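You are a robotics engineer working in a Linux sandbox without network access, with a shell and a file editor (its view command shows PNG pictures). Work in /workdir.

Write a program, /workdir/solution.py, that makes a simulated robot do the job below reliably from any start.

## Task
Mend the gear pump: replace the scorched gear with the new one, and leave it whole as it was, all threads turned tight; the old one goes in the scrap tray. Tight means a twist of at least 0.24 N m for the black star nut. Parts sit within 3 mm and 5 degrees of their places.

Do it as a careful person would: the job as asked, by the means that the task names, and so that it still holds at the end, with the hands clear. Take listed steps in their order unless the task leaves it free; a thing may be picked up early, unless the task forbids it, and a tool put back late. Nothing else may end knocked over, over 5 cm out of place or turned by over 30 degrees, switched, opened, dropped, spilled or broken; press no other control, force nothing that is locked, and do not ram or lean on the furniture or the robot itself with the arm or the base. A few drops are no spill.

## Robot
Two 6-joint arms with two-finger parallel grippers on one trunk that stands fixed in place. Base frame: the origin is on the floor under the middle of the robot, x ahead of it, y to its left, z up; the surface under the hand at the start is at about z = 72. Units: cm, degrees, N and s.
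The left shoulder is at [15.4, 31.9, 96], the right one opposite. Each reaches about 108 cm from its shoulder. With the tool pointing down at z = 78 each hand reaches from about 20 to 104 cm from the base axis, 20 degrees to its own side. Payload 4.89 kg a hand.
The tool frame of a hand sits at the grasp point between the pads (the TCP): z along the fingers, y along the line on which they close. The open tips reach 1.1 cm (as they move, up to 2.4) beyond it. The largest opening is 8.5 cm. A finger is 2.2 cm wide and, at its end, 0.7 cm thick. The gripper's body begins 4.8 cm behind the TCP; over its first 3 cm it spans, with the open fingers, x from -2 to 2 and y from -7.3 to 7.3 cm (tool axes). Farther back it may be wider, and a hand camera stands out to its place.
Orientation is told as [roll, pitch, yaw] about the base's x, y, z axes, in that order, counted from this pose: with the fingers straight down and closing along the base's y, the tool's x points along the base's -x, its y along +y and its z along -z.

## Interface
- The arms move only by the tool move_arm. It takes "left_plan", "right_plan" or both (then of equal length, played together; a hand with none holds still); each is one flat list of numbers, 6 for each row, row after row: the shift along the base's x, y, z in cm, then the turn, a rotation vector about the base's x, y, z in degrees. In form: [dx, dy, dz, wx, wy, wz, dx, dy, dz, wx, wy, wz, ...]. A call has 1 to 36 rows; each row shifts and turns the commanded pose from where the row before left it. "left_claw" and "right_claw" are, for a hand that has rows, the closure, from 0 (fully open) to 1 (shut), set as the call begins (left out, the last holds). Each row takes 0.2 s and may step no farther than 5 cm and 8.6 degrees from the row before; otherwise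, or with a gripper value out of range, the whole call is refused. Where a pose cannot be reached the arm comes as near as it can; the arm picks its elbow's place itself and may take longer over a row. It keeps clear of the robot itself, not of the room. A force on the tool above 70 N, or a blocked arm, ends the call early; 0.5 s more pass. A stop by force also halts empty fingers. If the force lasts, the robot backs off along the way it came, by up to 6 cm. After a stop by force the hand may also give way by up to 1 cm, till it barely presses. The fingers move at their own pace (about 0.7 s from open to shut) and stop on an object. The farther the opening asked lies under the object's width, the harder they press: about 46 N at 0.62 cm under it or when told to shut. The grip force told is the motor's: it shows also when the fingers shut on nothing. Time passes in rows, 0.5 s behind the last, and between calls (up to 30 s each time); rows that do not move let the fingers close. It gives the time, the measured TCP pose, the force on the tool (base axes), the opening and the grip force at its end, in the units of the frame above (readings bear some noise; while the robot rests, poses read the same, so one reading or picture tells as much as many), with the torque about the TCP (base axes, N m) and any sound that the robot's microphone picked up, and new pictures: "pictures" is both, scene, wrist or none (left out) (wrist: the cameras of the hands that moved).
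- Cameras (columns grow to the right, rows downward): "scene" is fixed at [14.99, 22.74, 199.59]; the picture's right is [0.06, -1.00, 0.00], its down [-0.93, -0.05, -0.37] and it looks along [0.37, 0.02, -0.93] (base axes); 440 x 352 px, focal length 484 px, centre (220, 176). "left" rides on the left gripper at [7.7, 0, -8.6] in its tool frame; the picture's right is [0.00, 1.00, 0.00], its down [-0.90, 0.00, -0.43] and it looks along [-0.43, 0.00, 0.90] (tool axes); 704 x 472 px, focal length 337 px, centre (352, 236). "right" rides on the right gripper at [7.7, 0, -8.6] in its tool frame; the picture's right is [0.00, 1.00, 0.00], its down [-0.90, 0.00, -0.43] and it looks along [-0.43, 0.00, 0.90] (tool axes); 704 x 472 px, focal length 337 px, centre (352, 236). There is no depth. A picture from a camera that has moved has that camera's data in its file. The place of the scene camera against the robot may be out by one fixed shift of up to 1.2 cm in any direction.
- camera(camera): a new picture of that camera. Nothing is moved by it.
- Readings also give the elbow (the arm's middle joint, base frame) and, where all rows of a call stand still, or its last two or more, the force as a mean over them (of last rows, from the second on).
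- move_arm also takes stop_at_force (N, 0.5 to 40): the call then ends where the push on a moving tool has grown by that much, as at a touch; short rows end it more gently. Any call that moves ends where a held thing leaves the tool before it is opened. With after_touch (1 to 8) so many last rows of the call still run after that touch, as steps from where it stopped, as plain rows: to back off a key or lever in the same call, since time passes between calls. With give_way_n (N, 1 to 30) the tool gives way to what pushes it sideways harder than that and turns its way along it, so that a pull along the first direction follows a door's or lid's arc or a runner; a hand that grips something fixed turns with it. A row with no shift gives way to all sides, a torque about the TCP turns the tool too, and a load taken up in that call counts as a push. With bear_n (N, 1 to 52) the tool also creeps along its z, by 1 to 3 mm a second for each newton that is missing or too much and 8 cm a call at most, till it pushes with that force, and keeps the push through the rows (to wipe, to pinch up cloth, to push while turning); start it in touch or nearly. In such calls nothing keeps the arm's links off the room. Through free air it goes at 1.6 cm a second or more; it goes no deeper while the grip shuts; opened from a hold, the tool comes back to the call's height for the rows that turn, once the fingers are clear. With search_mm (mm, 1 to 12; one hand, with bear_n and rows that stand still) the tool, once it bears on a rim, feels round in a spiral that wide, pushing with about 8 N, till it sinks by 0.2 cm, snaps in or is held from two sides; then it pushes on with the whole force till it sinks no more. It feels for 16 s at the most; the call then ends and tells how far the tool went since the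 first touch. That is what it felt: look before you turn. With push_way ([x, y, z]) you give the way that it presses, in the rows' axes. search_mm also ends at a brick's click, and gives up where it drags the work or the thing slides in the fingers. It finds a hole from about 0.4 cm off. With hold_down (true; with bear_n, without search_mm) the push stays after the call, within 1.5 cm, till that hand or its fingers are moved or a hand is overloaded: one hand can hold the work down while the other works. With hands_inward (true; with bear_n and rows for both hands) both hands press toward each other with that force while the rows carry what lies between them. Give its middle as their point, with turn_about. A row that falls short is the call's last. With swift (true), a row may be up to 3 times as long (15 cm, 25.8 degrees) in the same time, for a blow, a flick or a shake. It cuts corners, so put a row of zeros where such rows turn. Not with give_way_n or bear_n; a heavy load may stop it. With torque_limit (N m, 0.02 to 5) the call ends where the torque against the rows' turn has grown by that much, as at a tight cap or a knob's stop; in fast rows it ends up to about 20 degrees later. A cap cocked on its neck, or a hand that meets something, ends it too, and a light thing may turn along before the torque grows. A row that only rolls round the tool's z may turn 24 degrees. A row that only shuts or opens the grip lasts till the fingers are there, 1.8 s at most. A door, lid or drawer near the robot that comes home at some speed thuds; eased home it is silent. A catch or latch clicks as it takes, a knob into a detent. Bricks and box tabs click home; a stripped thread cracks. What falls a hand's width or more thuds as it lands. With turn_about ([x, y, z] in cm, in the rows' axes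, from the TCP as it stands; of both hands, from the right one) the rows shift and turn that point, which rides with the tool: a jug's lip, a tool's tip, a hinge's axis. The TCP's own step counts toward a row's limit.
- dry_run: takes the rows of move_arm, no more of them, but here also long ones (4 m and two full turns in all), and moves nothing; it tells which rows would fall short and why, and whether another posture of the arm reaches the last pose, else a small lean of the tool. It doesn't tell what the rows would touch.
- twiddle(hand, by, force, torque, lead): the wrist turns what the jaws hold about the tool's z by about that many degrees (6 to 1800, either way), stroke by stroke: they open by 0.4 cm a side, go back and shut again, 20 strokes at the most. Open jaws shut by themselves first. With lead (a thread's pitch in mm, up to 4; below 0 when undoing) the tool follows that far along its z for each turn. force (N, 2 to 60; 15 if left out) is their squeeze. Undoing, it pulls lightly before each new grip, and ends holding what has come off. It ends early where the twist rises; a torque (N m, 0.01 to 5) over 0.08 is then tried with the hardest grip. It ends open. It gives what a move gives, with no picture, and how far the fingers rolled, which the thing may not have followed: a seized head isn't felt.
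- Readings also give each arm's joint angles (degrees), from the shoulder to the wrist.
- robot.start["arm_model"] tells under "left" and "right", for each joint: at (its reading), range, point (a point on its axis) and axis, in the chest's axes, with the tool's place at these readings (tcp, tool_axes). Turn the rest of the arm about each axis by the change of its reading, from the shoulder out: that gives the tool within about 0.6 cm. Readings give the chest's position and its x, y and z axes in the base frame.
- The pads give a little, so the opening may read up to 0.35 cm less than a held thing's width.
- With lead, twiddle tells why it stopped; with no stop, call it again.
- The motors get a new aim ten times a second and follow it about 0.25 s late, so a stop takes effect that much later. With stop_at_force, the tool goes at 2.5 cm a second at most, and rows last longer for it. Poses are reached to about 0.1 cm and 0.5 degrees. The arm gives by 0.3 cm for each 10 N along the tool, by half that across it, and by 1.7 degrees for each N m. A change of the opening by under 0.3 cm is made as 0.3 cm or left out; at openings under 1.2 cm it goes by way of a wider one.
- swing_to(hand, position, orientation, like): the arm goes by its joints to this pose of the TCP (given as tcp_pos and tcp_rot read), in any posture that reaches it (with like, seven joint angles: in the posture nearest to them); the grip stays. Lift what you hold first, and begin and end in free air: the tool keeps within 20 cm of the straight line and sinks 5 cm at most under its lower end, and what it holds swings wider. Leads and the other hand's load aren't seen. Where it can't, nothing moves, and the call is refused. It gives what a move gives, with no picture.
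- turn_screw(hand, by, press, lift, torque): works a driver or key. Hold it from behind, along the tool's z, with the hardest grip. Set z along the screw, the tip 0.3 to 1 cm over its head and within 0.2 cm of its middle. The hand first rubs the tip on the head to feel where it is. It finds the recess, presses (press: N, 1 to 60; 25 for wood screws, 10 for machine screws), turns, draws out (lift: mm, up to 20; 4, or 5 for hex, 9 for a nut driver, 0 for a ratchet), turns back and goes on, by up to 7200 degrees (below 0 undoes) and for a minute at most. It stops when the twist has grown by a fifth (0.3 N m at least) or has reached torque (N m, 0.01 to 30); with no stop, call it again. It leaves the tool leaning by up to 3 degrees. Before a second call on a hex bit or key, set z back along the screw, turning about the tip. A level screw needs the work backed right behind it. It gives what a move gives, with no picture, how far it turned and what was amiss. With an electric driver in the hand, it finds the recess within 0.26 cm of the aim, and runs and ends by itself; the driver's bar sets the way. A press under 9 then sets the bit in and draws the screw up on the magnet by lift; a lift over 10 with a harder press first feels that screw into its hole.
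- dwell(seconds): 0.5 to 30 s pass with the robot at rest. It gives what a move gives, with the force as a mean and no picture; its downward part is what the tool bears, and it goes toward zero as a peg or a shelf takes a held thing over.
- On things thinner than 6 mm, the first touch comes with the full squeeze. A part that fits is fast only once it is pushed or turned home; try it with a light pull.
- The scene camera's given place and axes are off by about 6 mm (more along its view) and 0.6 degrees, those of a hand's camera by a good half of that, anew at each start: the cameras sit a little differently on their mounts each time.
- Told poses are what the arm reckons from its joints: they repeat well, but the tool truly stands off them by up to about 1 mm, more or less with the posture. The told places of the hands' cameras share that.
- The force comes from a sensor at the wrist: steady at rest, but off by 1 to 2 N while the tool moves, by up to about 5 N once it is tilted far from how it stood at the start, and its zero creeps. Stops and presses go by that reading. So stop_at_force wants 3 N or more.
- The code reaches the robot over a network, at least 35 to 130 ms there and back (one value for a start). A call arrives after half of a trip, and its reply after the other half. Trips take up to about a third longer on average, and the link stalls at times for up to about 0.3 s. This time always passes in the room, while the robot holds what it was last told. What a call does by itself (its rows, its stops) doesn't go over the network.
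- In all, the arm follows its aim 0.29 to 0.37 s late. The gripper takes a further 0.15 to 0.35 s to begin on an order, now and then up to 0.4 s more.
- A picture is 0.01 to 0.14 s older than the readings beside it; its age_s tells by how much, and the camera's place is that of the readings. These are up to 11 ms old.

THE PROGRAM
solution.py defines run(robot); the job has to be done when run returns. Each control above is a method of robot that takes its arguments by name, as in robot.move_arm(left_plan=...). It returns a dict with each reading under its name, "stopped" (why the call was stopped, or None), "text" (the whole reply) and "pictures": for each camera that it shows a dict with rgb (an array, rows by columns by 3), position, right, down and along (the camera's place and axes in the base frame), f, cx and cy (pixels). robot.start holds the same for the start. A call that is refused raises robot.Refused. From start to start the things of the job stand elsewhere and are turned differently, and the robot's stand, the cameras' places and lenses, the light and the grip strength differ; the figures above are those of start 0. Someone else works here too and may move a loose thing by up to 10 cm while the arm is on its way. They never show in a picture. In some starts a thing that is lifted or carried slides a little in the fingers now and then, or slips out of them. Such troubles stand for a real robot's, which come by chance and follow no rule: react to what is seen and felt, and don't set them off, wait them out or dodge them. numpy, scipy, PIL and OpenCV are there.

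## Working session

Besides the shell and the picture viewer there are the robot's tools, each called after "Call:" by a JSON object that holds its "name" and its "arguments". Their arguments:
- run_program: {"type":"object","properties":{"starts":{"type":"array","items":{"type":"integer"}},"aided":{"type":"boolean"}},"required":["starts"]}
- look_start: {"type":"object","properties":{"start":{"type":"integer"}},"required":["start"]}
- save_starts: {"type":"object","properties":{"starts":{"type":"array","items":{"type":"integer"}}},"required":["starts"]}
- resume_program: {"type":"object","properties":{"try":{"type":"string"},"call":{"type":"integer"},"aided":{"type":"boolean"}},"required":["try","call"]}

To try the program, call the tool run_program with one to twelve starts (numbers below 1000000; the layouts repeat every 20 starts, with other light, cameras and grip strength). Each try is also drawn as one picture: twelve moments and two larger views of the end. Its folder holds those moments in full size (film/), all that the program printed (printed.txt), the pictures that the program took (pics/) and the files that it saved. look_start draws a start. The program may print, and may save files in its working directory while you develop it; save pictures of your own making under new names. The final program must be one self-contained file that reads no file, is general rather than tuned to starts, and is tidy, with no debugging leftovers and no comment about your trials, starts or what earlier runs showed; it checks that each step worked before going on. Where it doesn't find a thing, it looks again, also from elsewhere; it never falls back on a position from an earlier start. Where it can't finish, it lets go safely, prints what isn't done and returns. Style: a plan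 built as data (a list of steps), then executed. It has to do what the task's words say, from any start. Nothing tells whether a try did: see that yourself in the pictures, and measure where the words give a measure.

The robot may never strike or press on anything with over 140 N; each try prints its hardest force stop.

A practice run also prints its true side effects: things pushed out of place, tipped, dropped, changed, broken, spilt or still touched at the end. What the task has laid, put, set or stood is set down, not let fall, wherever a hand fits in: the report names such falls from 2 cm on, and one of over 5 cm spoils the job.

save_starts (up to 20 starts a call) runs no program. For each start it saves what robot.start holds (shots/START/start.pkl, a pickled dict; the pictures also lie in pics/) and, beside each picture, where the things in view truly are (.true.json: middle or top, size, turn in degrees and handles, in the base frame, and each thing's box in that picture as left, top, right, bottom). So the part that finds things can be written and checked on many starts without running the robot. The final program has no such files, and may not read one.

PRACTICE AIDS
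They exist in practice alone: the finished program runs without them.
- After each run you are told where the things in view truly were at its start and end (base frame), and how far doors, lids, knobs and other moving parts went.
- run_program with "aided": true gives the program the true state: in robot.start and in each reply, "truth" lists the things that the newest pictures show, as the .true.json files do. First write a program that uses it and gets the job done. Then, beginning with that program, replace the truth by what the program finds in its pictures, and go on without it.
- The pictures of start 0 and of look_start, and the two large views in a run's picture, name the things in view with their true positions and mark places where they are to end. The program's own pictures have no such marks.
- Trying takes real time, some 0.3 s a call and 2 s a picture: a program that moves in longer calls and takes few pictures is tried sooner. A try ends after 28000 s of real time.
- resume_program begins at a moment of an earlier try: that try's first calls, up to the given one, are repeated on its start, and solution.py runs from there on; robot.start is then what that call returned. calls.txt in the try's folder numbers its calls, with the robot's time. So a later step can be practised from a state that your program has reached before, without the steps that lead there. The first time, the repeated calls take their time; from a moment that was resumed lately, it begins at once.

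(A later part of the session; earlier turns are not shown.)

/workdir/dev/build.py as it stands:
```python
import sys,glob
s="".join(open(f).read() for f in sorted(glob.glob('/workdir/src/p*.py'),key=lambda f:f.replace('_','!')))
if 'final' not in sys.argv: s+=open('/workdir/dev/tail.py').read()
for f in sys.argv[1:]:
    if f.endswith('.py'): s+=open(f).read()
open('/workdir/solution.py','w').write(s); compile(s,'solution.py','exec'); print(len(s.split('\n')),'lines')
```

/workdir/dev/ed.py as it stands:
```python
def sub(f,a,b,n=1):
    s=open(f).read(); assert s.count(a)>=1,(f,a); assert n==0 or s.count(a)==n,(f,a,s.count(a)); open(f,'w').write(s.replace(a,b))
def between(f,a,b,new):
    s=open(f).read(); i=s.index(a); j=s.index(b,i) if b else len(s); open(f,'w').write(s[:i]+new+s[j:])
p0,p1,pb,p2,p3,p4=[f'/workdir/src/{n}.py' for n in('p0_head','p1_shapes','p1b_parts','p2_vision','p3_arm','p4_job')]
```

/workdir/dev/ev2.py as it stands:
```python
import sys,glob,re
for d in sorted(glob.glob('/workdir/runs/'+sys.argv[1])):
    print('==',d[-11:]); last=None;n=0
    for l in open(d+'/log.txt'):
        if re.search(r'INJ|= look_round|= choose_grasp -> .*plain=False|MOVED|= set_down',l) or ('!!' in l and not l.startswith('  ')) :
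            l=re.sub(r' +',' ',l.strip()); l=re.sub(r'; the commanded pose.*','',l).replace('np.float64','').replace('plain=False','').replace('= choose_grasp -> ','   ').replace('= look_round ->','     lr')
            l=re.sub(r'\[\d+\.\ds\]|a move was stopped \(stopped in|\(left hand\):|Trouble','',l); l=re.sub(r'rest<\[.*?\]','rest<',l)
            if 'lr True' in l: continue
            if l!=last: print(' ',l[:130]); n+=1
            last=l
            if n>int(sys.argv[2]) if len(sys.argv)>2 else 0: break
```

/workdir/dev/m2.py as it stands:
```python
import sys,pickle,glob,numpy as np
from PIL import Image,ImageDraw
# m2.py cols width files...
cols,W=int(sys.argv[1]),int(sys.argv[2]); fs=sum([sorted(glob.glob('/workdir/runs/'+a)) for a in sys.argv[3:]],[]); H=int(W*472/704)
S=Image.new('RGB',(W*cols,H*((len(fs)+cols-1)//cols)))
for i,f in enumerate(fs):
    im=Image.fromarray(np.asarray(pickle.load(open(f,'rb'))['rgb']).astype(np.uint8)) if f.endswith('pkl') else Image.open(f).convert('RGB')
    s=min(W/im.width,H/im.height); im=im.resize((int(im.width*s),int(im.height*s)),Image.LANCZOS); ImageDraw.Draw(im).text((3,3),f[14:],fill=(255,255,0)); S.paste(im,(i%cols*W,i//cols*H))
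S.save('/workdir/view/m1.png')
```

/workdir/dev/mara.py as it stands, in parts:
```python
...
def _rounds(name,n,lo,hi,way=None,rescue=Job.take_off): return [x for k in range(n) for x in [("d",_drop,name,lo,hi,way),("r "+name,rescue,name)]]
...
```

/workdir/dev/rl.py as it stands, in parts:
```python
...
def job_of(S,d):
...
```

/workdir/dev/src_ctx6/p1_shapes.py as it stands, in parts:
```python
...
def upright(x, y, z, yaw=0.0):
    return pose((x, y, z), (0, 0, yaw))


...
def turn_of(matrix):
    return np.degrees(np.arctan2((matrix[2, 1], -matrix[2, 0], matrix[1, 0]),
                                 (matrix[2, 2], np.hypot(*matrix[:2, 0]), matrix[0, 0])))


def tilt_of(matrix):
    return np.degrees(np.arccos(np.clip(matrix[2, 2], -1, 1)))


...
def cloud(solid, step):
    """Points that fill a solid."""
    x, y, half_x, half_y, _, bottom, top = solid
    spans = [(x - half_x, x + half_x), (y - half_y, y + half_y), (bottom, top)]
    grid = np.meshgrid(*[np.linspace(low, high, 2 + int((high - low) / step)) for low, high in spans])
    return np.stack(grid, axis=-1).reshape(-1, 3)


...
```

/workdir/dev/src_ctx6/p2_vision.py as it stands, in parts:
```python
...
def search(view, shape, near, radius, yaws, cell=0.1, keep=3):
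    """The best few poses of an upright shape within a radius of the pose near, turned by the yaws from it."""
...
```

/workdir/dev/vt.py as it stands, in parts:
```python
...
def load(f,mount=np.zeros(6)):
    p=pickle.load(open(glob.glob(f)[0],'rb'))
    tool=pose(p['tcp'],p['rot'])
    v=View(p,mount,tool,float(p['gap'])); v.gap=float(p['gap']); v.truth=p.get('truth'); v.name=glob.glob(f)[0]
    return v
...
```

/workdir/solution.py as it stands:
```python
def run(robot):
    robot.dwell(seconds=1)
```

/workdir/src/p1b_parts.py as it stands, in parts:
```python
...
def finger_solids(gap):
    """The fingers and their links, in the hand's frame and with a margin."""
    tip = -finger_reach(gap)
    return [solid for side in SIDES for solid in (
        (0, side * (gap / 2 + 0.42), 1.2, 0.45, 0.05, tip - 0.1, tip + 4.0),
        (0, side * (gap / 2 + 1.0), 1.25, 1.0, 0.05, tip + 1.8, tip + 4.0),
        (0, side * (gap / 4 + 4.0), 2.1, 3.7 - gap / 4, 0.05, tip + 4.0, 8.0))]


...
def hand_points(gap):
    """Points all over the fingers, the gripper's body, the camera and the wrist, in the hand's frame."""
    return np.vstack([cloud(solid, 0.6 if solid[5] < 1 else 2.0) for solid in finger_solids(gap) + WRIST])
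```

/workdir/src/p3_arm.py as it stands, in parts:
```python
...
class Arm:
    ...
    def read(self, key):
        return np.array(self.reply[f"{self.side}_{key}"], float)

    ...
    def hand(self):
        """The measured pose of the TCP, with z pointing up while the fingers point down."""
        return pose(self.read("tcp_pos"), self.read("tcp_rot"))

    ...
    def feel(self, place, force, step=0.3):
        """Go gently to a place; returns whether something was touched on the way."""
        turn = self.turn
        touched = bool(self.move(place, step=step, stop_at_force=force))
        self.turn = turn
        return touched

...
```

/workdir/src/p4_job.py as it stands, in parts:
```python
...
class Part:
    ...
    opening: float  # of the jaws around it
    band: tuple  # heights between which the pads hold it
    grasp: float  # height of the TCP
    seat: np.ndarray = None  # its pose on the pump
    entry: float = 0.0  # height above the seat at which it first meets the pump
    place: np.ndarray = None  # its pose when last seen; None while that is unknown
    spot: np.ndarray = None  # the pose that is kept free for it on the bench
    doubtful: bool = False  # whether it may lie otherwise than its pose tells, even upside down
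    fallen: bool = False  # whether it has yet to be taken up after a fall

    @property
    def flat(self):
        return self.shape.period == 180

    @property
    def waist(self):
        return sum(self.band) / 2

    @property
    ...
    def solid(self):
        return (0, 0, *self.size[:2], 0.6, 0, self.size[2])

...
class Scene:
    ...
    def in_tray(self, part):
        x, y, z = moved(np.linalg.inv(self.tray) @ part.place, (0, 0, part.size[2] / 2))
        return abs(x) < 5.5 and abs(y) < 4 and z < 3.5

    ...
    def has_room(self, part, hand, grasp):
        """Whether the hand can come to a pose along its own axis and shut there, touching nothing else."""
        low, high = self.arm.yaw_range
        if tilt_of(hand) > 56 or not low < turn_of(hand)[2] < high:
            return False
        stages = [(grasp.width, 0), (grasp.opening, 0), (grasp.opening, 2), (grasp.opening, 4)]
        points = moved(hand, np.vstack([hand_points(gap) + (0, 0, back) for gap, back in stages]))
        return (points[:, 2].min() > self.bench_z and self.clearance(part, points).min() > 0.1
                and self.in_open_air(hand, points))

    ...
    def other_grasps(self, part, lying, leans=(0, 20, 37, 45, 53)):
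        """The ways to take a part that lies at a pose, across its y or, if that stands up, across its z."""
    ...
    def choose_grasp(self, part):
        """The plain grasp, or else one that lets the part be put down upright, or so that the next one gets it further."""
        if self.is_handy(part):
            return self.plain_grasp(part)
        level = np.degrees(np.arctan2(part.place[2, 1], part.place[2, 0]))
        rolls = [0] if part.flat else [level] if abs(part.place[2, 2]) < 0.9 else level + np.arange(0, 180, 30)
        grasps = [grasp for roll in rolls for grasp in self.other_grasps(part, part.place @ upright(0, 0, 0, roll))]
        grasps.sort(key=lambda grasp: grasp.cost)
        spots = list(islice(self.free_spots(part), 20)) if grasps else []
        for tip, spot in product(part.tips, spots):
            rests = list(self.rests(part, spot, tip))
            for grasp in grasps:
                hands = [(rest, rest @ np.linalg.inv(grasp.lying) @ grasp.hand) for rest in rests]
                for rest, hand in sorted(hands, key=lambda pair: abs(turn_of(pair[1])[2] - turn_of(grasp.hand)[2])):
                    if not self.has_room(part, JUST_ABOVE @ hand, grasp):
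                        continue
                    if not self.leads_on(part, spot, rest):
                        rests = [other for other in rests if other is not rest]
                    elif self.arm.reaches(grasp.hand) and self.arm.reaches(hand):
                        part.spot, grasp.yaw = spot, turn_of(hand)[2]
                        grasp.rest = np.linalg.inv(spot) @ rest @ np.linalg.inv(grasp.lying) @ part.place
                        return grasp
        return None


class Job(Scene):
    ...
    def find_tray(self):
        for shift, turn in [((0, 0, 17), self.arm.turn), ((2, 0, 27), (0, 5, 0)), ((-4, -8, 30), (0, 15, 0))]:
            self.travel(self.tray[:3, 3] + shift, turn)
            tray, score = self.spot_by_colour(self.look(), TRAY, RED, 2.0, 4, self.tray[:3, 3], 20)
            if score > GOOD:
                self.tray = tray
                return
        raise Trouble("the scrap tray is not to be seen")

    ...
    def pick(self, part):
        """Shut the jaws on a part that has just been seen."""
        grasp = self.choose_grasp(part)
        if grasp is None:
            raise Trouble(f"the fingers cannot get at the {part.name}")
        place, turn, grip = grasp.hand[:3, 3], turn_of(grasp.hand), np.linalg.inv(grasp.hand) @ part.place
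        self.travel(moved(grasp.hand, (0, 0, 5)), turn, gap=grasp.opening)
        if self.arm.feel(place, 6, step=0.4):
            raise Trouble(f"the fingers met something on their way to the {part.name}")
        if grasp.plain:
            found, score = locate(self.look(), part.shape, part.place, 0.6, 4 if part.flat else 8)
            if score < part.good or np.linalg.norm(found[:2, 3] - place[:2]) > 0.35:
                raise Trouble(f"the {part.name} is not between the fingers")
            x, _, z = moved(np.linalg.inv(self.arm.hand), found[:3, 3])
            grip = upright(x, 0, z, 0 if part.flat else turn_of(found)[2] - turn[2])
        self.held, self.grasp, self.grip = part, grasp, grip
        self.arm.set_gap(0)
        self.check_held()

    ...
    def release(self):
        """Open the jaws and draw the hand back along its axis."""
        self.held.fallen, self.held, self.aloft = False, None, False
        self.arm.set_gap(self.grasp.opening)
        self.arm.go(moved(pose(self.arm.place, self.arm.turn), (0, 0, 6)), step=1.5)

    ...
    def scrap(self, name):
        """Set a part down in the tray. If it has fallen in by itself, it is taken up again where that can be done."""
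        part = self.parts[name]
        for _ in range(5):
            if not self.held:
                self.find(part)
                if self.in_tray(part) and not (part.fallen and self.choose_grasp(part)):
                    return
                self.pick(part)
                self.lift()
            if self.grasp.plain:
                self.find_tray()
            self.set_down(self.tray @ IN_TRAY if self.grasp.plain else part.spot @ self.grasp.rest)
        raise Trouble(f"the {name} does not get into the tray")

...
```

```bash
cd /workdir; cat > /tmp/d.py <<'EOF'
import re,glob
for d in ['029_start52','029_start54','029_start55','029_start56','028_start52','028_start53','027_start47','027_start46']:
    t=0;t0=None;out=[]
    for l in open(f'/workdir/runs/{d}/log.txt'):
        m=re.search(r'#\d+ t(\d+)',l)
        if m: t=int(m[1])
        if 'INJ' in l: t0=t; tag=l.split()[1][:3]+re.search(r', (\d+)\)\]',l)[1]
        if m and 'left the tool' in l: t0=t; tag='slip'
        if '> lift' in l and t0: out.append(f'{tag}:{t-t0}'); t0=None
    print(d,out)
EOF
python /tmp/d.py; grep -c "" runs/029_start55/calls.txt; sed -n '/INJ scorched/,/> release/p' runs/029_start55/log.txt | grep "#" | grep -v PIC | sed -n 22,42p | cut -c1-175
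```

```text
029_start52 ['slip:103', 'sco32:113', 'sco90:117', 'sco117:105', 'new74:115', 'new0:115', 'new32:116']
029_start54 ['sco117:125', 'sco38:114', 'sco0:144', 'new90:119', 'new32:117', 'new0:113']
029_start55 ['sco32:129', 'sco117:123', 'sco0:102', 'new0:110', 'new79:113', 'new117:108']
029_start56 ['sco90:121', 'slip:126', 'sco32:114', 'sco32:111', 'slip:119', 'slip:125', 'slip:114', 'new32:121', 'new32:109', 'new80:116', 'slip:123']
028_start52 ['sco117:116', 'slip:111', 'sco117:113', 'sco32:217']
028_start53 ['sco117:120', 'sco32:120', 'sco32:109', 'new0:94']
027_start47 ['slip:169', 'slip:94', 'slip:93']
027_start46 ['slip:93', 'slip:99']
1105
   #271 t509  p[65.11 31.17 86.04] r[   0.     0.1 -134.9] F[ 0.2 -0.1  0.4] Tz-0.01 g8.51/0.1 
   #272 t512  p[65.1  31.1  86.02] r[   0.    32.1 -135.1] F[0.2 0.2 2.1] Tz-0.03 g8.51/0.1 
   #273 t514 left_c=0.65 p[65.11 31.16 86.1 ] r[   0.    32.2 -135.1] F[-0.2  0.1  1.8] Tz-0.06 g2.96/0.0 
   #274 t517 stop_a=12 left_c=0.65 p[65.13 31.16 81.23] r[   0.    32.2 -135.1] F[0.1 0.  1.9] Tz-0.02 g2.96/0.0 
   #275 t520 stop_a=6 p[67.02 33.03 77.03] r[   0.    32.2 -135.1] F[-0.3 -0.3  1.9] Tz-0.04 g2.96/0.1 
   #276 t522 left_c=1.00 p[67.02 33.03 77.04] r[   0.    32.2 -135.1] F[-0.2 -0.2  2. ] Tz-0.03 g1.16/45.9 HELD [-0.09  0.   -2.71] yaw -77.0 tilt 32
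   #277 t524 stop_a=20 p[66.99 33.04 78.99] r[   0.    32.2 -135.1] F[-0.2  0.1  0.6] Tz-0.06 g1.16/46.0 HELD [-0.13  0.03 -2.67] yaw -77.0 tilt 32
   #278 t525  p[67.   33.04 88.83] r[   0.    32.2 -135.1] F[ 0.  -0.1  0.9] Tz-0.04 g1.16/46.0 HELD [-0.1   0.03 -2.7 ] yaw -77.0 tilt 32
   #279 t528  p[66.96 33.   88.83] r[  -0.2   -0.1 -135.1] F[-0.4  0.  -1.3] Tz0.0 g1.16/45.8 HELD [-0.17  0.04 -2.73] yaw -81.0 tilt 1
   #280 t530  p[71.41  4.99 88.77] r[  0.1   0.1 -90.2] F[ 0.5  0.4 -0.5] Tz-0.02 g1.16/45.8 HELD [-0.11  0.08 -2.77] yaw -36.0 tilt 1
   #281 t531  p[71.39  5.   88.83] r[  0.1   0.1 -90.3] F[ 0.6  0.1 -0.5] Tz-0.02 g1.16/45.9 HELD [-0.1   0.1  -2.73] yaw -36.0 tilt 1
   #282 t532  p[71.39  5.   88.82] r[  0.1   0.1 -90.3] F[ 0.6  0.2 -0.8] Tz-0.01 g1.16/45.7 HELD [-0.1   0.1  -2.72] yaw -36.0 tilt 1
   #283 t536 stop_a=12 p[71.4   4.99 80.19] r[  0.1   0.1 -90.3] F[ 0.  -0.3 -0.5] Tz0.01 g1.16/45.6 HELD [-0.11  0.09 -2.69] yaw -36.0 tilt 1
   #285 t538 stop_a=12 p[71.4   4.96 80.17] r[  0.1   0.1 -90.3] F[-0.1 -0.1 -0.5] Tz0.01 g1.16/45.7 HELD [-0.04  0.1  -2.67] yaw -36.0 tilt 1
   #286 t539 stop_a=5 p[71.44  4.9  77.98] r[  0.    0.1 -89.8] F[ 0.2  0.1 -0.2] Tz-0.01 g1.16/46.0 HELD [-0.1   0.06 -2.68] yaw -36.0 tilt 1
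   #287 t542 stop_a=4 p[71.39  4.9  77.23] r[  0.1   0.1 -89.8] F[0.4 0.  0.4] Tz0.01 g1.16/45.7 HELD [-0.09  0.11 -2.73] yaw -36.0 tilt 1 stopped in row 9 (left hand): the fo
  #339 t638  p[65.37 27.   88.49] r[ -0.1   0.  -90. ] F[ 0.2  0.1 -0.2] Tz0.0 g0.0/37.2 HELD [ -2.5   -5.14 -14.9 ] yaw 164.0 tilt 117
  #340 t639 left_c=0.59 p[65.38 27.   88.49] r[  0.   0. -90.] F[-0.1  0.2  0.1] Tz0.0 g3.48/0.0 
  #341 t641  p[65.34 27.   92.53] r[  0.   0. -90.] F[ 0.3 -0.4 -0.2] Tz-0.03 g3.48/0.0 
  #342 t642  p[65.36 27.02 96.  ] r[  0.   0. -90.] F[ 0.  -0.3 -0.8] Tz-0.01 g3.48/0.0 
     #343 t646 left_c=0.00 p[ 55.35  28.99 105.94] r[ 0.1 14.8 -0.3] F[-0.1 -0.4 -1.3] Tz-0.01 g8.47/0.1 
```

```bash
cd /workdir
cat > /tmp/e.py <<'EOF'
exec(open('/workdir/dev/ed.py').read())
sub(pb,"(0, side * (gap / 2 + 1.0), 1.25, 1.0, 0.05, tip + 1.8, tip + 4.0),","(0, side * (gap / 2 + 0.8), 0.85, 0.75, 0.05, tip + 0.6, tip + 4.0),")
sub(pb,"cloud(solid, 0.6 if solid[5] < 1 else 2.0)","cloud(solid, 0.6 if solid[5] < 1 else 2.0)")
sub(p4,'''    fallen: bool = False  # whether it has yet to be taken up after a fall
''','''    fallen: bool = False  # whether it has yet to be taken up after a fall
    misses: tuple = ()  # poses of the hand from which it could not be taken where it lies now
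''')
sub(p4,'''        if tilt_of(hand) > 56 or not low < turn_of(hand)[2] < high:
            return False
''','''        if tilt_of(hand) > 56 or not low < turn_of(hand)[2] < high or any(
                np.linalg.norm((hand - miss) * (3, 3, 3, 1)) < 1 for miss in part.misses):
            return False
''')
sub(p4,'''        if self.arm.feel(place, 6, step=0.4):
            raise''','''        if self.arm.feel(place, 6, step=0.4):
            part.misses += (grasp.hand,)
            raise''')
sub(p4,"        self.held.fallen, self.held, self.aloft = False, None, False\n","        self.held.fallen, self.held.misses, self.held, self.aloft = False, (), None, False\n")
sub(p4,'''        rolls = [0] if part.flat else [level] if abs(part.place[2, 2]) < 0.9 else level + np.arange(0, 180, 30)
        grasps = [grasp for roll in rolls for grasp in self.other_grasps(part, part.place @ upright(0, 0, 0, roll))]
        grasps.sort(key=lambda grasp: grasp.cost)
''','''        choices = [[0], [15, -15], [30, -30]] if abs(part.place[2, 2]) < 0.9 else [range(0, 180, 30)]
        for rolls in [[-level]] if part.flat else choices:
            grasps = [grasp for roll in rolls for grasp in self.other_grasps(part, part.place @ upright(0, 0, 0, level + roll))]
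            grasp = self.first_useful(part, sorted(grasps, key=lambda grasp: grasp.cost))
            if grasp:
                return grasp
        return None

    def first_useful(self, part, grasps):
        """Of some grasps, the first with which a part can be put down as near to upright as it gets; keeps that spot."""
''')
sub(p4,'''        """The plain grasp, or else one that lets the part be put down upright, or so that the next one gets it further."""''','''        """The plain grasp, or else another; round parts are taken with level jaws if there is room for that."""''')
sub(p4,'''                if self.in_tray(part) and not (part.fallen and self.choose_grasp(part)):''','''                if self.in_tray(part) and not (part.fallen and len(part.misses) < 2 and self.choose_grasp(part)):''')
EOF
python /tmp/e.py; cat > /tmp/t3.py <<'EOF'
import sys; G=sys.argv[1:]; sys.argv=['x','src']; __name__='t'
exec(open('/workdir/dev/rl.py').read())
for a in G:
    d,snap=a.split('/'); d='/workdir/runs/'+d; S=pickle.load(open(f'{d}/{snap}.pk','rb')); j=job_of(S,d); part=j.parts[S['tag'].split(':')[1]]
    t=time.time(); g=j.choose_grasp(part); print(a,part.name,part.place[:3,3]-j.pump[:3,3],'axis',part.place[:3,2],'->',g and (g.hand[:3,3]-j.pump[:3,3],turn_of(g.hand),g.width,g.opening,round(tilt_of(g.rest))),f"{time.time()-t:.0f}s",flush=True)
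EOF
python /tmp/t3.py 029_start50/s02 029_start51/s02 029_start52/s07
```

```text
029_start50/s02 scorched gear [19.1 -4.5  2.8] axis [-0.6  0.6 -0.4] -> (array([18.5, -4.4,  4. ]), array([ 13.4,  -0. , -38. ]), 3.6, 4.5, 117) 25s
029_start51/s02 scorched gear [ 9.3 23.7  3.1] axis [-0.1 -0.9 -0.5] -> (array([ 8.9, 19.4,  3.5]), array([ -0. ,  27. , -94.4]), 1.2, 2.1, 117) 10s
029_start52/s07 scorched gear [ 7.9 25.7  3.1] axis [ 0.9  0.  -0.4] -> (array([ 8.7, 25.2,  4.9]), array([13.4,  0. , -4.2]), 3.6, 5.4, 117) 15s
```

```bash
cd /workdir; cat > /tmp/e.py <<'EOF'
exec(open('/workdir/dev/ed.py').read())
between(p4,"        choices = [[0], [15, -15]","            grasp = self.first_useful",'''        choices = [[level], [level + 15, level - 15], [level + 30, level - 30]]
        for rolls in [[0]] if part.flat else choices if abs(part.place[2, 2]) < 0.9 else [level + np.arange(0, 180, 30)]:
            grasps = [grasp for roll in rolls for grasp in self.other_grasps(part, part.place @ upright(0, 0, 0, roll))]
''')
EOF
python /tmp/e.py; for s in 52 54 55 56; do sed -n '/> find_tray/,/> set_down/p' runs/029_start$s/log.txt | grep "PIC\|= spot_by" | awk '{if($1=="PIC")printf "%s ",$2; else print $NF, $(NF-1)}' | tr '\n' ';'; echo; done; python dev/m2.py 2 600 '029_start56/v10[0-9].pkl' >/dev/null; grep -n -A8 "> find_tray" runs/029_start56/log.txt | grep "locate\|PIC" | cut -c1-170 | head
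```

```text
v058 0.71) 89.4]>,;v077 0.69) -90.6]>,;
v055 0.63) 89.6]>,;v074 0.67) 89.7]>,;v093 0.63) 89.7]>,;
v051 0.66) 89.8]>,;v078 0.66) 89.9]>,;v093 0.58) 89.7]>,;
v059 0.47) 90.3]>,;v060 0.68) 89.1]>,;v079 0.49) 90.4]>,;v080 0.68) 89.]>,;v115 0.73) 89.1]>,;0.94) 18.2]>,;v116 0.44) -90.8]>,;0.96) 18.2]>,;v117 0.83) -90.9]>,;0.60) -19.8]>,;v118 0.83) 89.4]>,;0.97) 18.3]>,;v119 0.69) 90.7]>,;0.96) 18.2]>,;v120 v121 v122 v129 0.48) 90.5]>,;v130 0.64) 89.3]>,;
770-   PIC v059 #376
772-    = locate( TRAY <[50.16 53.71 72.01] [ 0. -0.  0.]> 4) -> (<[50.12 52.48 72.01] [ 0.  -0.  90.3]>, 0.47) 
775-   PIC v060 #378
1006-   PIC v079 #495
1008-    = locate( TRAY <[50.17 53.65 72.01] [ 0. -0.  0.]> 4) -> (<[50.15 52.44 72.01] [ 0.  -0.  90.4]>, 0.49) 
1011-   PIC v080 #497
1693-   PIC v129 #822
1695-    = locate( TRAY <[50.16 53.66 72.01] [ 0. -0.  0.]> 4) -> (<[50.12 52.48 72.01] [ 0.  -0.  90.5]>, 0.48) 
1698-   PIC v130 #824
```

```bash
cd /workdir; cat > /tmp/e.py <<'EOF'
exec(open('/workdir/dev/ed.py').read())
sub(p4,'''self.tray[:3, 3], 20)
            if score > GOOD:''','''self.tray[:3, 3], 20)
            if score > GOOD - 0.1:''')
EOF
python /tmp/e.py; cat > dev/m_c.py <<'EOF'

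PLAN=PLAN[:3]+_rounds("first nut",3,2,16)+_rounds("second nut",3,0,7)
EOF
python dev/build.py dev/mara.py dev/m_c.py
```

```text
1745 lines
```

Call:
{"name": "run_program", "arguments": {"starts": [57,58,59,60,61], "aided": true}}

```text
start 57: the program ran to its end; ended at 991 s after 437 calls; force stops 0; side effects: none; picture: runs/035_start57/film.png
truly, at the start (base frame, cm): new gear middle [61.2, 20.2, 75.5], turned -107.0 degrees; bronze wear plate middle [49.5, 25.0, 78.6], turned -90.0 degrees; gear pump cover middle [49.5, 25.0, 80.3], turned -90.0 degrees; black star nut middle [49.5, 29.7, 82.3], turned -90.0 degrees; black star nut middle [49.5, 20.3, 82.3], turned -90.0 degrees; scrap top [60.0, 47.0, 72.4], turned -90.0 degrees; scrap tray middle [60.0, 47.0, 73.5], turned -90.0 degrees; wooden gear holder middle [61.2, 20.2, 72.9], turned -107.0 degrees; thin blue hose middle [49.2, -17.7, 72.4]; thin blue hose middle [38.5, -17.7, 72.4]; gear pump leaflet middle [78.9, 18.9, 85.3], turned -92.0 degrees; thin blue hose middle [59.9, -17.7, 72.4]
truly, at the end (base frame, cm): new gear middle [61.4, 20.1, 75.5], turned -107.0 degrees; bronze wear plate middle [49.5, 25.0, 78.6], turned -90.0 degrees; gear pump cover middle [49.5, 25.0, 80.3], turned -90.0 degrees; black star nut middle [56.7, 22.3, 73.3], turned 151.0 degrees; black star nut middle [49.5, 20.3, 82.3], turned -90.0 degrees; wooden gear holder middle [61.4, 20.1, 72.9], turned -108.0 degrees; gear pump leaflet middle [78.9, 18.9, 85.3], turned -92.0 degrees; scrap tray middle [60.0, 47.0, 73.5], turned -90.0 degrees
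Trouble with the step to r first nut: the fingers cannot get at the first nut.
Trouble with the step to r first nut: the fingers cannot get at the first nut.
Trouble with the step to r first nut: the fingers cannot get at the first nut.
Trouble with the step to r first nut: the fingers cannot get at the first nut.
Trouble with the step to r first nut: the fingers cannot get at the first nut.
Trouble with the step to r first nut: the fingers cannot get at the first nut.
Trouble with the step to r first nut: the fingers cannot get at the first nut.
Trouble with the step to r first nut: the fingers cannot get at the first nut.
Not done: r first nut; d; r first nut; d; r second nut; d; r second nut; d; r second nut.

start 58: the program ran to its end; ended at 1638 s after 976 calls; force stops 0; side effects: none; picture: runs/035_start58/film.png
truly, at the start (base frame, cm): new gear middle [59.3, -1.6, 75.5], turned -112.0 degrees; bronze wear plate middle [49.5, 20.0, 78.6], turned -90.0 degrees; gear pump cover middle [49.5, 20.0, 80.3], turned -90.0 degrees; black star nut middle [49.5, 24.7, 82.3], turned -90.0 degrees; black star nut middle [49.5, 15.3, 82.3], turned -90.0 degrees; scrap top [60.0, 42.0, 72.4], turned -90.0 degrees; scrap tray middle [60.0, 42.0, 73.5], turned -90.0 degrees; wooden gear holder middle [59.3, -1.6, 72.9], turned -112.0 degrees; thin blue hose middle [49.2, -22.7, 72.4]
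truly, at the end (base frame, cm): new gear middle [59.3, -1.6, 75.5], turned -112.0 degrees; bronze wear plate middle [49.5, 20.0, 78.6], turned -90.0 degrees; gear pump cover middle [49.5, 20.0, 80.3], turned -90.0 degrees; black star nut middle [63.5, 10.0, 73.0], turned 56.0 degrees; black star nut middle [63.5, 18.0, 73.0], turned -129.0 degrees; gear pump leaflet middle [79.6, 24.5, 85.3], turned -82.0 degrees; wooden gear holder middle [59.3, -1.6, 72.9], turned -112.0 degrees; scrap tray middle [60.0, 42.0, 73.5], turned -90.0 degrees; thin blue hose middle [59.9, -22.7, 72.4]; thin blue hose middle [49.2, -22.7, 72.4]; blue hose coupler middle [36.2, -33.2, 72.8], turned -127.0 degrees
Trouble with the step to d: the second nut is not between the fingers.
The pump is mended.

start 59: the program ran to its end; ended at 1687 s after 882 calls; force stops 0; side effects: none; picture: runs/035_start59/film.png
truly, at the start (base frame, cm): new gear middle [56.5, 5.3, 75.5], turned -121.0 degrees; bronze wear plate middle [54.5, 20.0, 78.6], turned -90.0 degrees; gear pump cover middle [54.5, 20.0, 80.3], turned -90.0 degrees; black star nut middle [54.5, 24.7, 82.3], turned -90.0 degrees; black star nut middle [54.5, 15.3, 82.3], turned -90.0 degrees; scrap top [65.0, 42.0, 72.4], turned -90.0 degrees; wooden gear holder middle [56.5, 5.3, 72.9], turned -121.0 degrees; scrap tray middle [65.0, 42.0, 73.5], turned -90.0 degrees; gear pump leaflet middle [82.3, 9.7, 85.3], turned -90.0 degrees; thin blue hose middle [54.2, -22.7, 72.4]; thin blue hose middle [64.9, -22.7, 72.4]; thin blue hose middle [43.5, -22.7, 72.4]; blue hose coupler middle [56.5, -33.2, 72.8], turned -146.0 degrees; blue hose coupler middle [51.9, -33.2, 72.8], turned -127.0 degrees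; blue hose coupler middle [62.6, -33.2, 72.8], turned -127.0 degrees; blue hose coupler middle [45.8, -33.2, 72.8], turned -146.0 degrees
truly, at the end (base frame, cm): new gear middle [56.5, 5.3, 75.5], turned -121.0 degrees; bronze wear plate middle [54.5, 20.0, 78.6], turned -90.0 degrees; gear pump cover middle [54.5, 20.0, 80.3], turned -90.0 degrees; black star nut middle [68.4, 26.0, 73.0], turned 29.0 degrees; black star nut middle [76.4, 42.1, 73.0], turned 158.0 degrees; scrap top [65.0, 42.0, 72.4], turned -90.0 degrees; scrap tray middle [65.0, 42.0, 73.5], turned -90.0 degrees; gear pump leaflet middle [82.3, 9.7, 85.3], turned -90.0 degrees; wooden gear holder middle [56.5, 5.3, 72.9], turned -121.0 degrees
Trouble with the step to d: a move was stopped (stopped in row 5 (left hand): the held thing left the tool; the commanded pose is now the measured one).
Trouble with the step to d: a move was stopped (stopped in row 6 (left hand): the force on the tool changed by as much as was asked; the commanded pose now lies on the row's line, as far along as the tool got).
The pump is mended.

start 60: the program ran to its end; ended at 1712 s after 899 calls; force stops 0; side effects: none; picture: runs/035_start60/film.png
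truly, at the start (base frame, cm): new gear middle [57.6, 8.5, 75.5], turned -61.0 degrees; bronze wear plate middle [59.5, 25.0, 78.6], turned -90.0 degrees; gear pump cover middle [59.5, 25.0, 80.3], turned -90.0 degrees; black star nut middle [59.5, 29.7, 82.3], turned -90.0 degrees; black star nut middle [59.5, 20.3, 82.3], turned -90.0 degrees; scrap top [70.0, 47.0, 72.4], turned -90.0 degrees; wooden gear holder middle [57.6, 8.5, 72.9], turned -61.0 degrees; thin blue hose middle [59.2, -17.7, 72.4]; thin blue hose middle [48.5, -17.7, 72.4]; thin blue hose middle [69.9, -17.7, 72.4]; gear pump leaflet middle [88.9, 20.2, 85.3], turned -96.0 degrees
truly, at the end (base frame, cm): new gear middle [57.6, 8.5, 75.5], turned -61.0 degrees; bronze wear plate middle [59.5, 25.0, 78.6], turned -90.0 degrees; gear pump cover middle [59.5, 25.0, 80.3], turned -90.0 degrees; black star nut middle [67.5, 4.9, 73.0], turned -66.0 degrees; black star nut middle [73.4, 30.9, 73.0], turned -170.0 degrees; scrap top [70.0, 47.0, 72.4], turned -90.0 degrees; gear pump leaflet middle [88.9, 20.2, 85.3], turned -96.0 degrees; scrap tray middle [70.0, 47.0, 73.5], turned -90.0 degrees; wooden gear holder middle [57.6, 8.5, 72.9], turned -61.0 degrees
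Trouble with the step to r second nut: the second nut is not in the hand.
The pump is mended.

start 61: the program ran to its end; ended at 7494 s after 4049 calls; force stops 0; side effects: none; picture: runs/035_start61/film.png
truly, at the start (base frame, cm): new gear middle [55.9, 0.5, 75.5], turned -50.0 degrees; bronze wear plate middle [49.5, 20.0, 78.6], turned -90.0 degrees; gear pump cover middle [49.5, 20.0, 80.3], turned -90.0 degrees; black star nut middle [49.5, 24.7, 82.3], turned -90.0 degrees; black star nut middle [49.5, 15.3, 82.3], turned -90.0 degrees; scrap top [60.0, 42.0, 72.4], turned -90.0 degrees; wooden gear holder middle [55.9, 0.5, 72.9], turned -50.0 degrees; scrap tray middle [60.0, 42.0, 73.5], turned -90.0 degrees; gear pump leaflet middle [78.2, 27.2, 85.3], turned -89.0 degrees; thin blue hose middle [59.9, -22.7, 72.4]; thin blue hose middle [49.2, -22.7, 72.4]
truly, at the end (base frame, cm): new gear middle [55.9, 0.5, 75.5], turned -50.0 degrees; bronze wear plate middle [49.5, 20.0, 78.6], turned -90.0 degrees; gear pump cover middle [49.5, 20.0, 80.3], turned -90.0 degrees; black star nut middle [63.5, 9.8, 73.0], turned 171.0 degrees; black star nut middle [39.5, 26.1, 73.0], turned 54.0 degrees; scrap top [60.0, 42.0, 72.4], turned -90.0 degrees; scrap tray middle [60.0, 42.0, 73.5], turned -90.0 degrees; gear pump leaflet middle [78.2, 27.2, 85.3], turned -89.0 degrees; wooden gear holder middle [55.9, 0.5, 72.9], turned -50.0 degrees; blue hose coupler middle [36.2, -33.2, 72.8], turned -127.0 degrees
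Trouble with the step to r first nut: the first nut is not in the hand.
Trouble with the step to r first nut: a move was stopped (stopped in row 5 (left hand): the held thing left the tool; the commanded pose is now the measured one).
Trouble with the step to r first nut: the first nut does not come to lie on the bench.
Trouble with the step to r first nut: a move was stopped (stopped in row 4 (left hand): the held thing left the tool; the commanded pose is now the measured one).
Trouble with the step to r first nut: a move was stopped (stopped in row 5 (left hand): the held thing left the tool; the commanded pose is now the measured one).
Trouble with the step to r second nut: the second nut does not come to lie on the bench.
Trouble with the step to r second nut: the second nut does not come to lie on the bench.
Trouble with the step to r second nut: the second nut does not come to lie on the bench.
Trouble with the step to r second nut: the second nut does not come to lie on the bench.
Trouble with the step to r second nut: a move was stopped (stopped in row 5 (left hand): the held thing left the tool; the commanded pose is now the measured one).
Trouble with the step to r second nut: a move was stopped (stopped in row 10 (left hand): the held thing left the tool; the commanded pose is now the measured one).
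Trouble with the step to r second nut: the second nut does not come to lie on the bench.
Trouble with the step to r second nut: the second nut does not come to lie on the bench.
Not done: r second nut; d; r second nut; d; r second nut.
```

```bash
cd /workdir; python dev/ev2.py '035_start5[789]' 30; python dev/ev2.py '035_start60' 30
```

```text
== 035_start57
  INJ first nut at [4.2 5.1] -> [([19.3, 6.3, 1.8], -151.0, 107), ([-0.1, -4.7, 10.3], -90.0, 0)] gap 0.0
     G<[68.08 31.5 75.28] [ -0. -17.4 -7.7]> open5.05  rest< [-90. -12.3 -0. ]> yaw-90 
     G<[57.54 4.52 74.87] [ 0. -37. -90.2]> open5.05  rest< [ 0. -0. -115.4]> yaw-90 
  INJ first nut at [ 2.3 -3.1] -> [([7.1, -2.7, 1.3], 151.0, 44), ([-0.1, -4.7, 10.3], -90.0, 0)] gap 0.0
  !! take_off ('the fingers cannot get at the first nut')
== 035_start58
  INJ first nut at [15. 6.1] -> [([15.0, 6.0, 1.1], -164.0, 0), ([0.1, -4.8, 10.4], -90.0, 0)] gap 0.0
  INJ first nut at [11. 5.7] -> [([11.0, 4.8, 1.1], -163.0, 0), ([0.1, -4.8, 10.4], -90.0, 0)] gap 0.0
     G<[60.26 24.99 75.06] [ 0. -0. -132.1]> open5.05  rest< [ 0. -0. -30.]> yaw-90 
  INJ first nut at [14.2 6. ] -> [] gap 0.0
     G<[64.46 20.66 74.6 ] [ 1.8 -37. -64.3]> open5.05  rest< [ 90. -48.2 0. ]> yaw90 
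     G<[63.75 8.42 74.51] [ -0. 53. -88.8]> open5.05  rest< [ -0. 0. 145.8]> yaw-90 
  INJ second nut at [ 3.4 -4. ] -> [([14.1, -10.1, 1.1], 56.0, 0), ([7.1, -4.1, 1.1], -27.0, 180)] gap 0.0
     G<[57.31 15.53 74.63] [ -0. -37. 153.7]> open5.05  rest< [90. 24.2 -0. ]> yaw90 
     G<[63.19 16.62 74.85] [ -0. -37. 88.6]> open5.05  rest< [ 0. 0. 33.]> yaw90 
  !! pick ('the second nut is not between the fingers')
  INJ second nut at [ 3.4 -4. ] -> [([14.1, -10.1, 1.1], 56.0, 0), ([8.4, -3.9, 1.1], 101.0, 0)] gap 0.0
     G<[58.25 16.3 74.96] [ 0. 20. 6.8]> open5.05  rest< [ 0. -0. 30.]> yaw-0 
  INJ second nut at [ 5.3 -3.7] -> [([14.1, -10.1, 1.1], 56.0, 0), ([19.0, -2.5, 1.1], 128.0, 180)] gap 0.0
     G<[67.5 16.55 74.45] [ -1.9 53. -126.1]> open5.05  rest< [ 90. -82.2 0. ]> yaw-90 
     G<[62.42 16.62 74.8 ] [ -0. -37. 89.8]> open5.05  rest< [-0. -0. 63.1]> yaw90 
== 035_start59
  INJ first nut at [13.6 6. ] -> [([13.6, 6.0, 1.1], -165.0, 0), ([0.0, -4.7, 10.4], -90.0, 0)] gap 0.0
  INJ first nut at [7.2 5.4] -> [([7.2, 5.4, 1.1], -144.0, 0), ([0.0, -4.7, 10.4], -90.0, 0)] gap 0.0
     G<[61.56 25.44 75.35] [ 0. -0. -140.7]> open5.05  rest< [ 0. -0. -120.]> yaw-0 
  INJ first nut at [12.5 5.9] -> [([12.7, 5.2, 1.1], 9.0, 0), ([0.0, -4.7, 10.4], -90.0, 0)] gap 0.0
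     G<[67.1 25.24 75.15] [ 0. -0. -20.5]> open5.05  rest< [ 0. -0. 120.]> yaw-0 
  INJ second nut at [ 4.3 -3.9] -> [([13.9, 6.0, 1.1], 29.0, 0), ([16.5, -3.8, 1.1], -25.0, 180)] gap 0.0
     G<[70.54 16.38 74.58] [ 0.7 -0. -14.8]> open5.05  rest< [-180. -0. 40.4]> yaw90 
     G<[42.14 31.05 74.66] [ -0.8 -37. 78.6]> open5.05  rest< [90. 52.1 -0. ]> yaw90 
     G<[46.59 -1.81 74.57] [ 0. 53. -89.1]> open5.05  rest< [ -0. -0. -110.7]> yaw-90 
  INJ second nut at [-1.7 -2.9] -> [([13.9, 6.0, 1.1], 29.0, 0), ([-1.7, -2.9, 10.4], -103.0, 0)] gap 0.0
     G<[52.79 17.16 84.35] [ 0. -0. -29.6]> open5.05  rest< [ 0. -0. 120.]> yaw-0 
     G<[46.31 36.2 74.64] [ -0.2 -37. 44.6]> open5.05  rest< [ 90. -51.9 0. ]> yaw90 
  INJ second nut at [-1.7 -7.9] -> [([13.9, 6.0, 1.1], 29.0, 0), ([-13.8, -7.1, 1.4], -155.0, 44)] gap 0.0
     G<[41.17 13.72 75.14] [ 0. 20. 54.3]> open5.05  rest< [ 0. 0. 144.7]> yaw-0 
== 035_start60
  INJ first nut at [9.2 5.6] -> [([9.9, -17.2, 1.0], -169.0, 180), ([0.1, -4.6, 10.3], -90.0, 0)] gap 0.0
     G<[68.78 6.7 74.76] [ 0.4 -37. 65.2]> open5.05  rest< [-90. 3.7 180. ]> yaw90 
     G<[66.87 3.54 75.05] [ 0. -37. 90.6]> open5.05  rest< [ 0. 0. -159.7]> yaw90 
  INJ first nut at [1.1 1.2] -> [([6.5, 1.5, 1.3], 147.0, 44), ([0.1, -4.6, 10.3], -90.0, 0)] gap 0.0
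     G<[66.69 26.22 75.24] [-0. 20. -4.4]> open5.05  rest< [ 0. 0. -60.4]> yaw0 
  INJ first nut at [ 2.6 -3.2] -> [([10.8, 4.5, 1.3], -75.0, 44), ([0.1, -4.6, 10.3], -90.0, 0)] gap 0.0
     G<[70.51 30.71 74.86] [-0. 44.3 74.4]> open5.05  rest< [-0. -0. 74.3]> yaw90 
  INJ second nut at [ 0.2 -4.7] -> [([8.1, -20.0, 1.0], -66.0, 0), ([0.1, -4.6, 11.0], -159.0, 0)] gap 0.0
  INJ second nut at [ 0.1 -4.7] -> [([8.1, -20.0, 1.0], -66.0, 0), ([0.1, -4.6, 11.0], 53.0, 0)] gap 0.0
  INJ second nut at [ 3.6 -4. ] -> [] gap 0.0
     G<[69.79 17.44 74.64] [ -0.5 53. -88.6]> open5.05  rest< [-90. 39. 180.]> yaw-90 
  !! take_off ('the second nut is not in the hand')
     G<[70.15 28.53 74.78] [ -0.8 -37. -118.6]> open5.05  rest< [-90. 83.4 0. ]> yaw-90 
     G<[74.57 32.54 75.02] [ 0. -37. -91.9]> open5.05  rest< [ 0. 0. 21.9]> yaw-90 
```

```bash
cd /workdir; python dev/ev2.py '035_start61' 36
```

```text
== 035_start61
  INJ first nut at [2.9 5. ] -> [] gap 0.0
     G<[58.31 19.83 74.98] [-1.6 20. 11.1]> open5.05  rest< [-180. 0. -69.4]> yaw-90 
     G<[64.4 10.07 74.95] [-0.4 20. 9.1]> open5.05  rest< [-180. -0. 88.5]> yaw-90 
     G<[64.4 10.14 74.95] [-0.2 20. 12.7]> open5.05  rest< [ 180. 0. -169.]> yaw-90 
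     G<[62.57 9.54 74.9 ] [ 0. -20. 21.2]> open5.05  rest< [180. -0. 106.4]> yaw90 
     G<[62.58 9.57 74.9 ] [ 0. -20. 17.3]> open5.05  rest< [-180. 0. -25.6]> yaw90 
     G<[64.46 9.74 74.96] [-0.6 20. -7.4]> open5.05  rest< [180. -0. 150.1]> yaw-90 
  !! take_off ('the first nut is not in the hand')
     G<[63.42 10.02 75.24] [ 0. -0.1 -1.9]> open5.05  rest< [ 90. -60.5 0. ]> yaw90 
     G<[63.96 7.57 74.75] [ 0. 45. -88.4]> open5.05  rest< [ 0. 0. -179.4]> yaw90 
  !! take_off (' row 5  the held thing left the tool
     G<[65.3 23.47 74.97] [ 0.9 -20. 35.3]> open5.05  rest< [180. -0. 114.8]> yaw90 
     G<[64.53 9.88 74.92] [-0.3 20. 13.6]> open5.05  rest< [-180. -0. 11.1]> yaw-90 
     G<[64.4 9.77 74.93] [-0.4 20. -8.7]> open5.05  rest< [-180. -0. 32.1]> yaw-90 
     G<[62.51 9.93 74.91] [ 0.2 -20. -2.3]> open5.05  rest< [-180. 0. -82.6]> yaw90 
     G<[64.41 10.19 74.96] [-0.4 20. 15.8]> open5.05  rest< [-180. -0. 19.1]> yaw-90 
     G<[64.42 9.88 74.95] [-0.7 20. -2. ]> open5.05  rest< [ 180. 0. -120.1]> yaw-90 
  !! take_off ('the first nut does not come to lie on the bench')
     G<[64.38 10.01 74.93] [-0.3 20. 9.3]> open5.05  rest< [-180. -0. 89.5]> yaw-90 
     G<[64.38 10.23 74.93] [-0.6 20. 17.4]> open5.05  rest< [ 180. 0. -172.5]> yaw-90 
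  !! take_off (' row 4  the held thing left the tool
     G<[64.27 10.32 74.94] [-0.3 20. 10.6]> open5.05  rest< [-180. -0. 82.1]> yaw-90 
     G<[64.45 10.22 74.94] [-0.8 20. 14.4]> open5.05  rest< [-180. -0. 78.8]> yaw-90 
  !! take_off (' row 5  the held thing left the tool
     G<[63.45 9.02 75.21] [-0. -0.4 88. ]> open5.05  rest< [-90. 23.6 180. ]> yaw-90 
     G<[63.71 8.5 75.55] [ -0. -45. 91.4]> open5.05  rest< [ 0. -0. -84.9]> yaw-90 
  INJ first nut at [1.9 2.7] -> [([1.9, 2.7, 10.4], -126.0, 0), ([0.0, -4.7, 10.4], -90.0, 0)] gap 0.0
  INJ first nut at [ 8.8 -4.6] -> [([8.8, -4.5, 1.1], -133.0, 0), ([0.0, -4.7, 10.4], -90.0, 0)] gap 0.0
     G<[58.28 15.41 75.14] [ 0. -0. 145.5]> open5.05  rest< [ 0. -0. -150.]> yaw90 
  INJ second nut at [ 2.6 -4.2] -> [([14.0, -10.2, 1.1], 171.0, 0), ([17.6, -4.1, 1.1], -26.0, 180)] gap 0.0
     G<[65.75 15.41 74.75] [ 0.5 -20. 17. ]> open5.05  rest< [-180. -0. -172.6]> yaw-90 
     G<[39.49 27.59 74.74] [-1.6 20. 89.1]> open5.05  rest< [-180. -0. -172.7]> yaw90 
     G<[39.42 27.38 74.75] [ 1. -20. -87.4]> open5.05  rest< [-180. -0. -175.]> yaw-90 
     G<[39.29 27.34 74.73] [ 1.3 -20. -81.2]> open5.05  rest< [-180. 0. 174.7]> yaw-90 
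     G<[39.52 27.07 74.7 ] [-1.1 37. 87. ]> open5.05  rest< [180. -0. -79.7]> yaw90 
     G<[39.56 27.01 74.73] [ 0. 37. 87.1]> open5.05  rest< [180. -0. -75.7]> yaw90 
  !! take_off ('the second nut does not come to lie on the bench')
```

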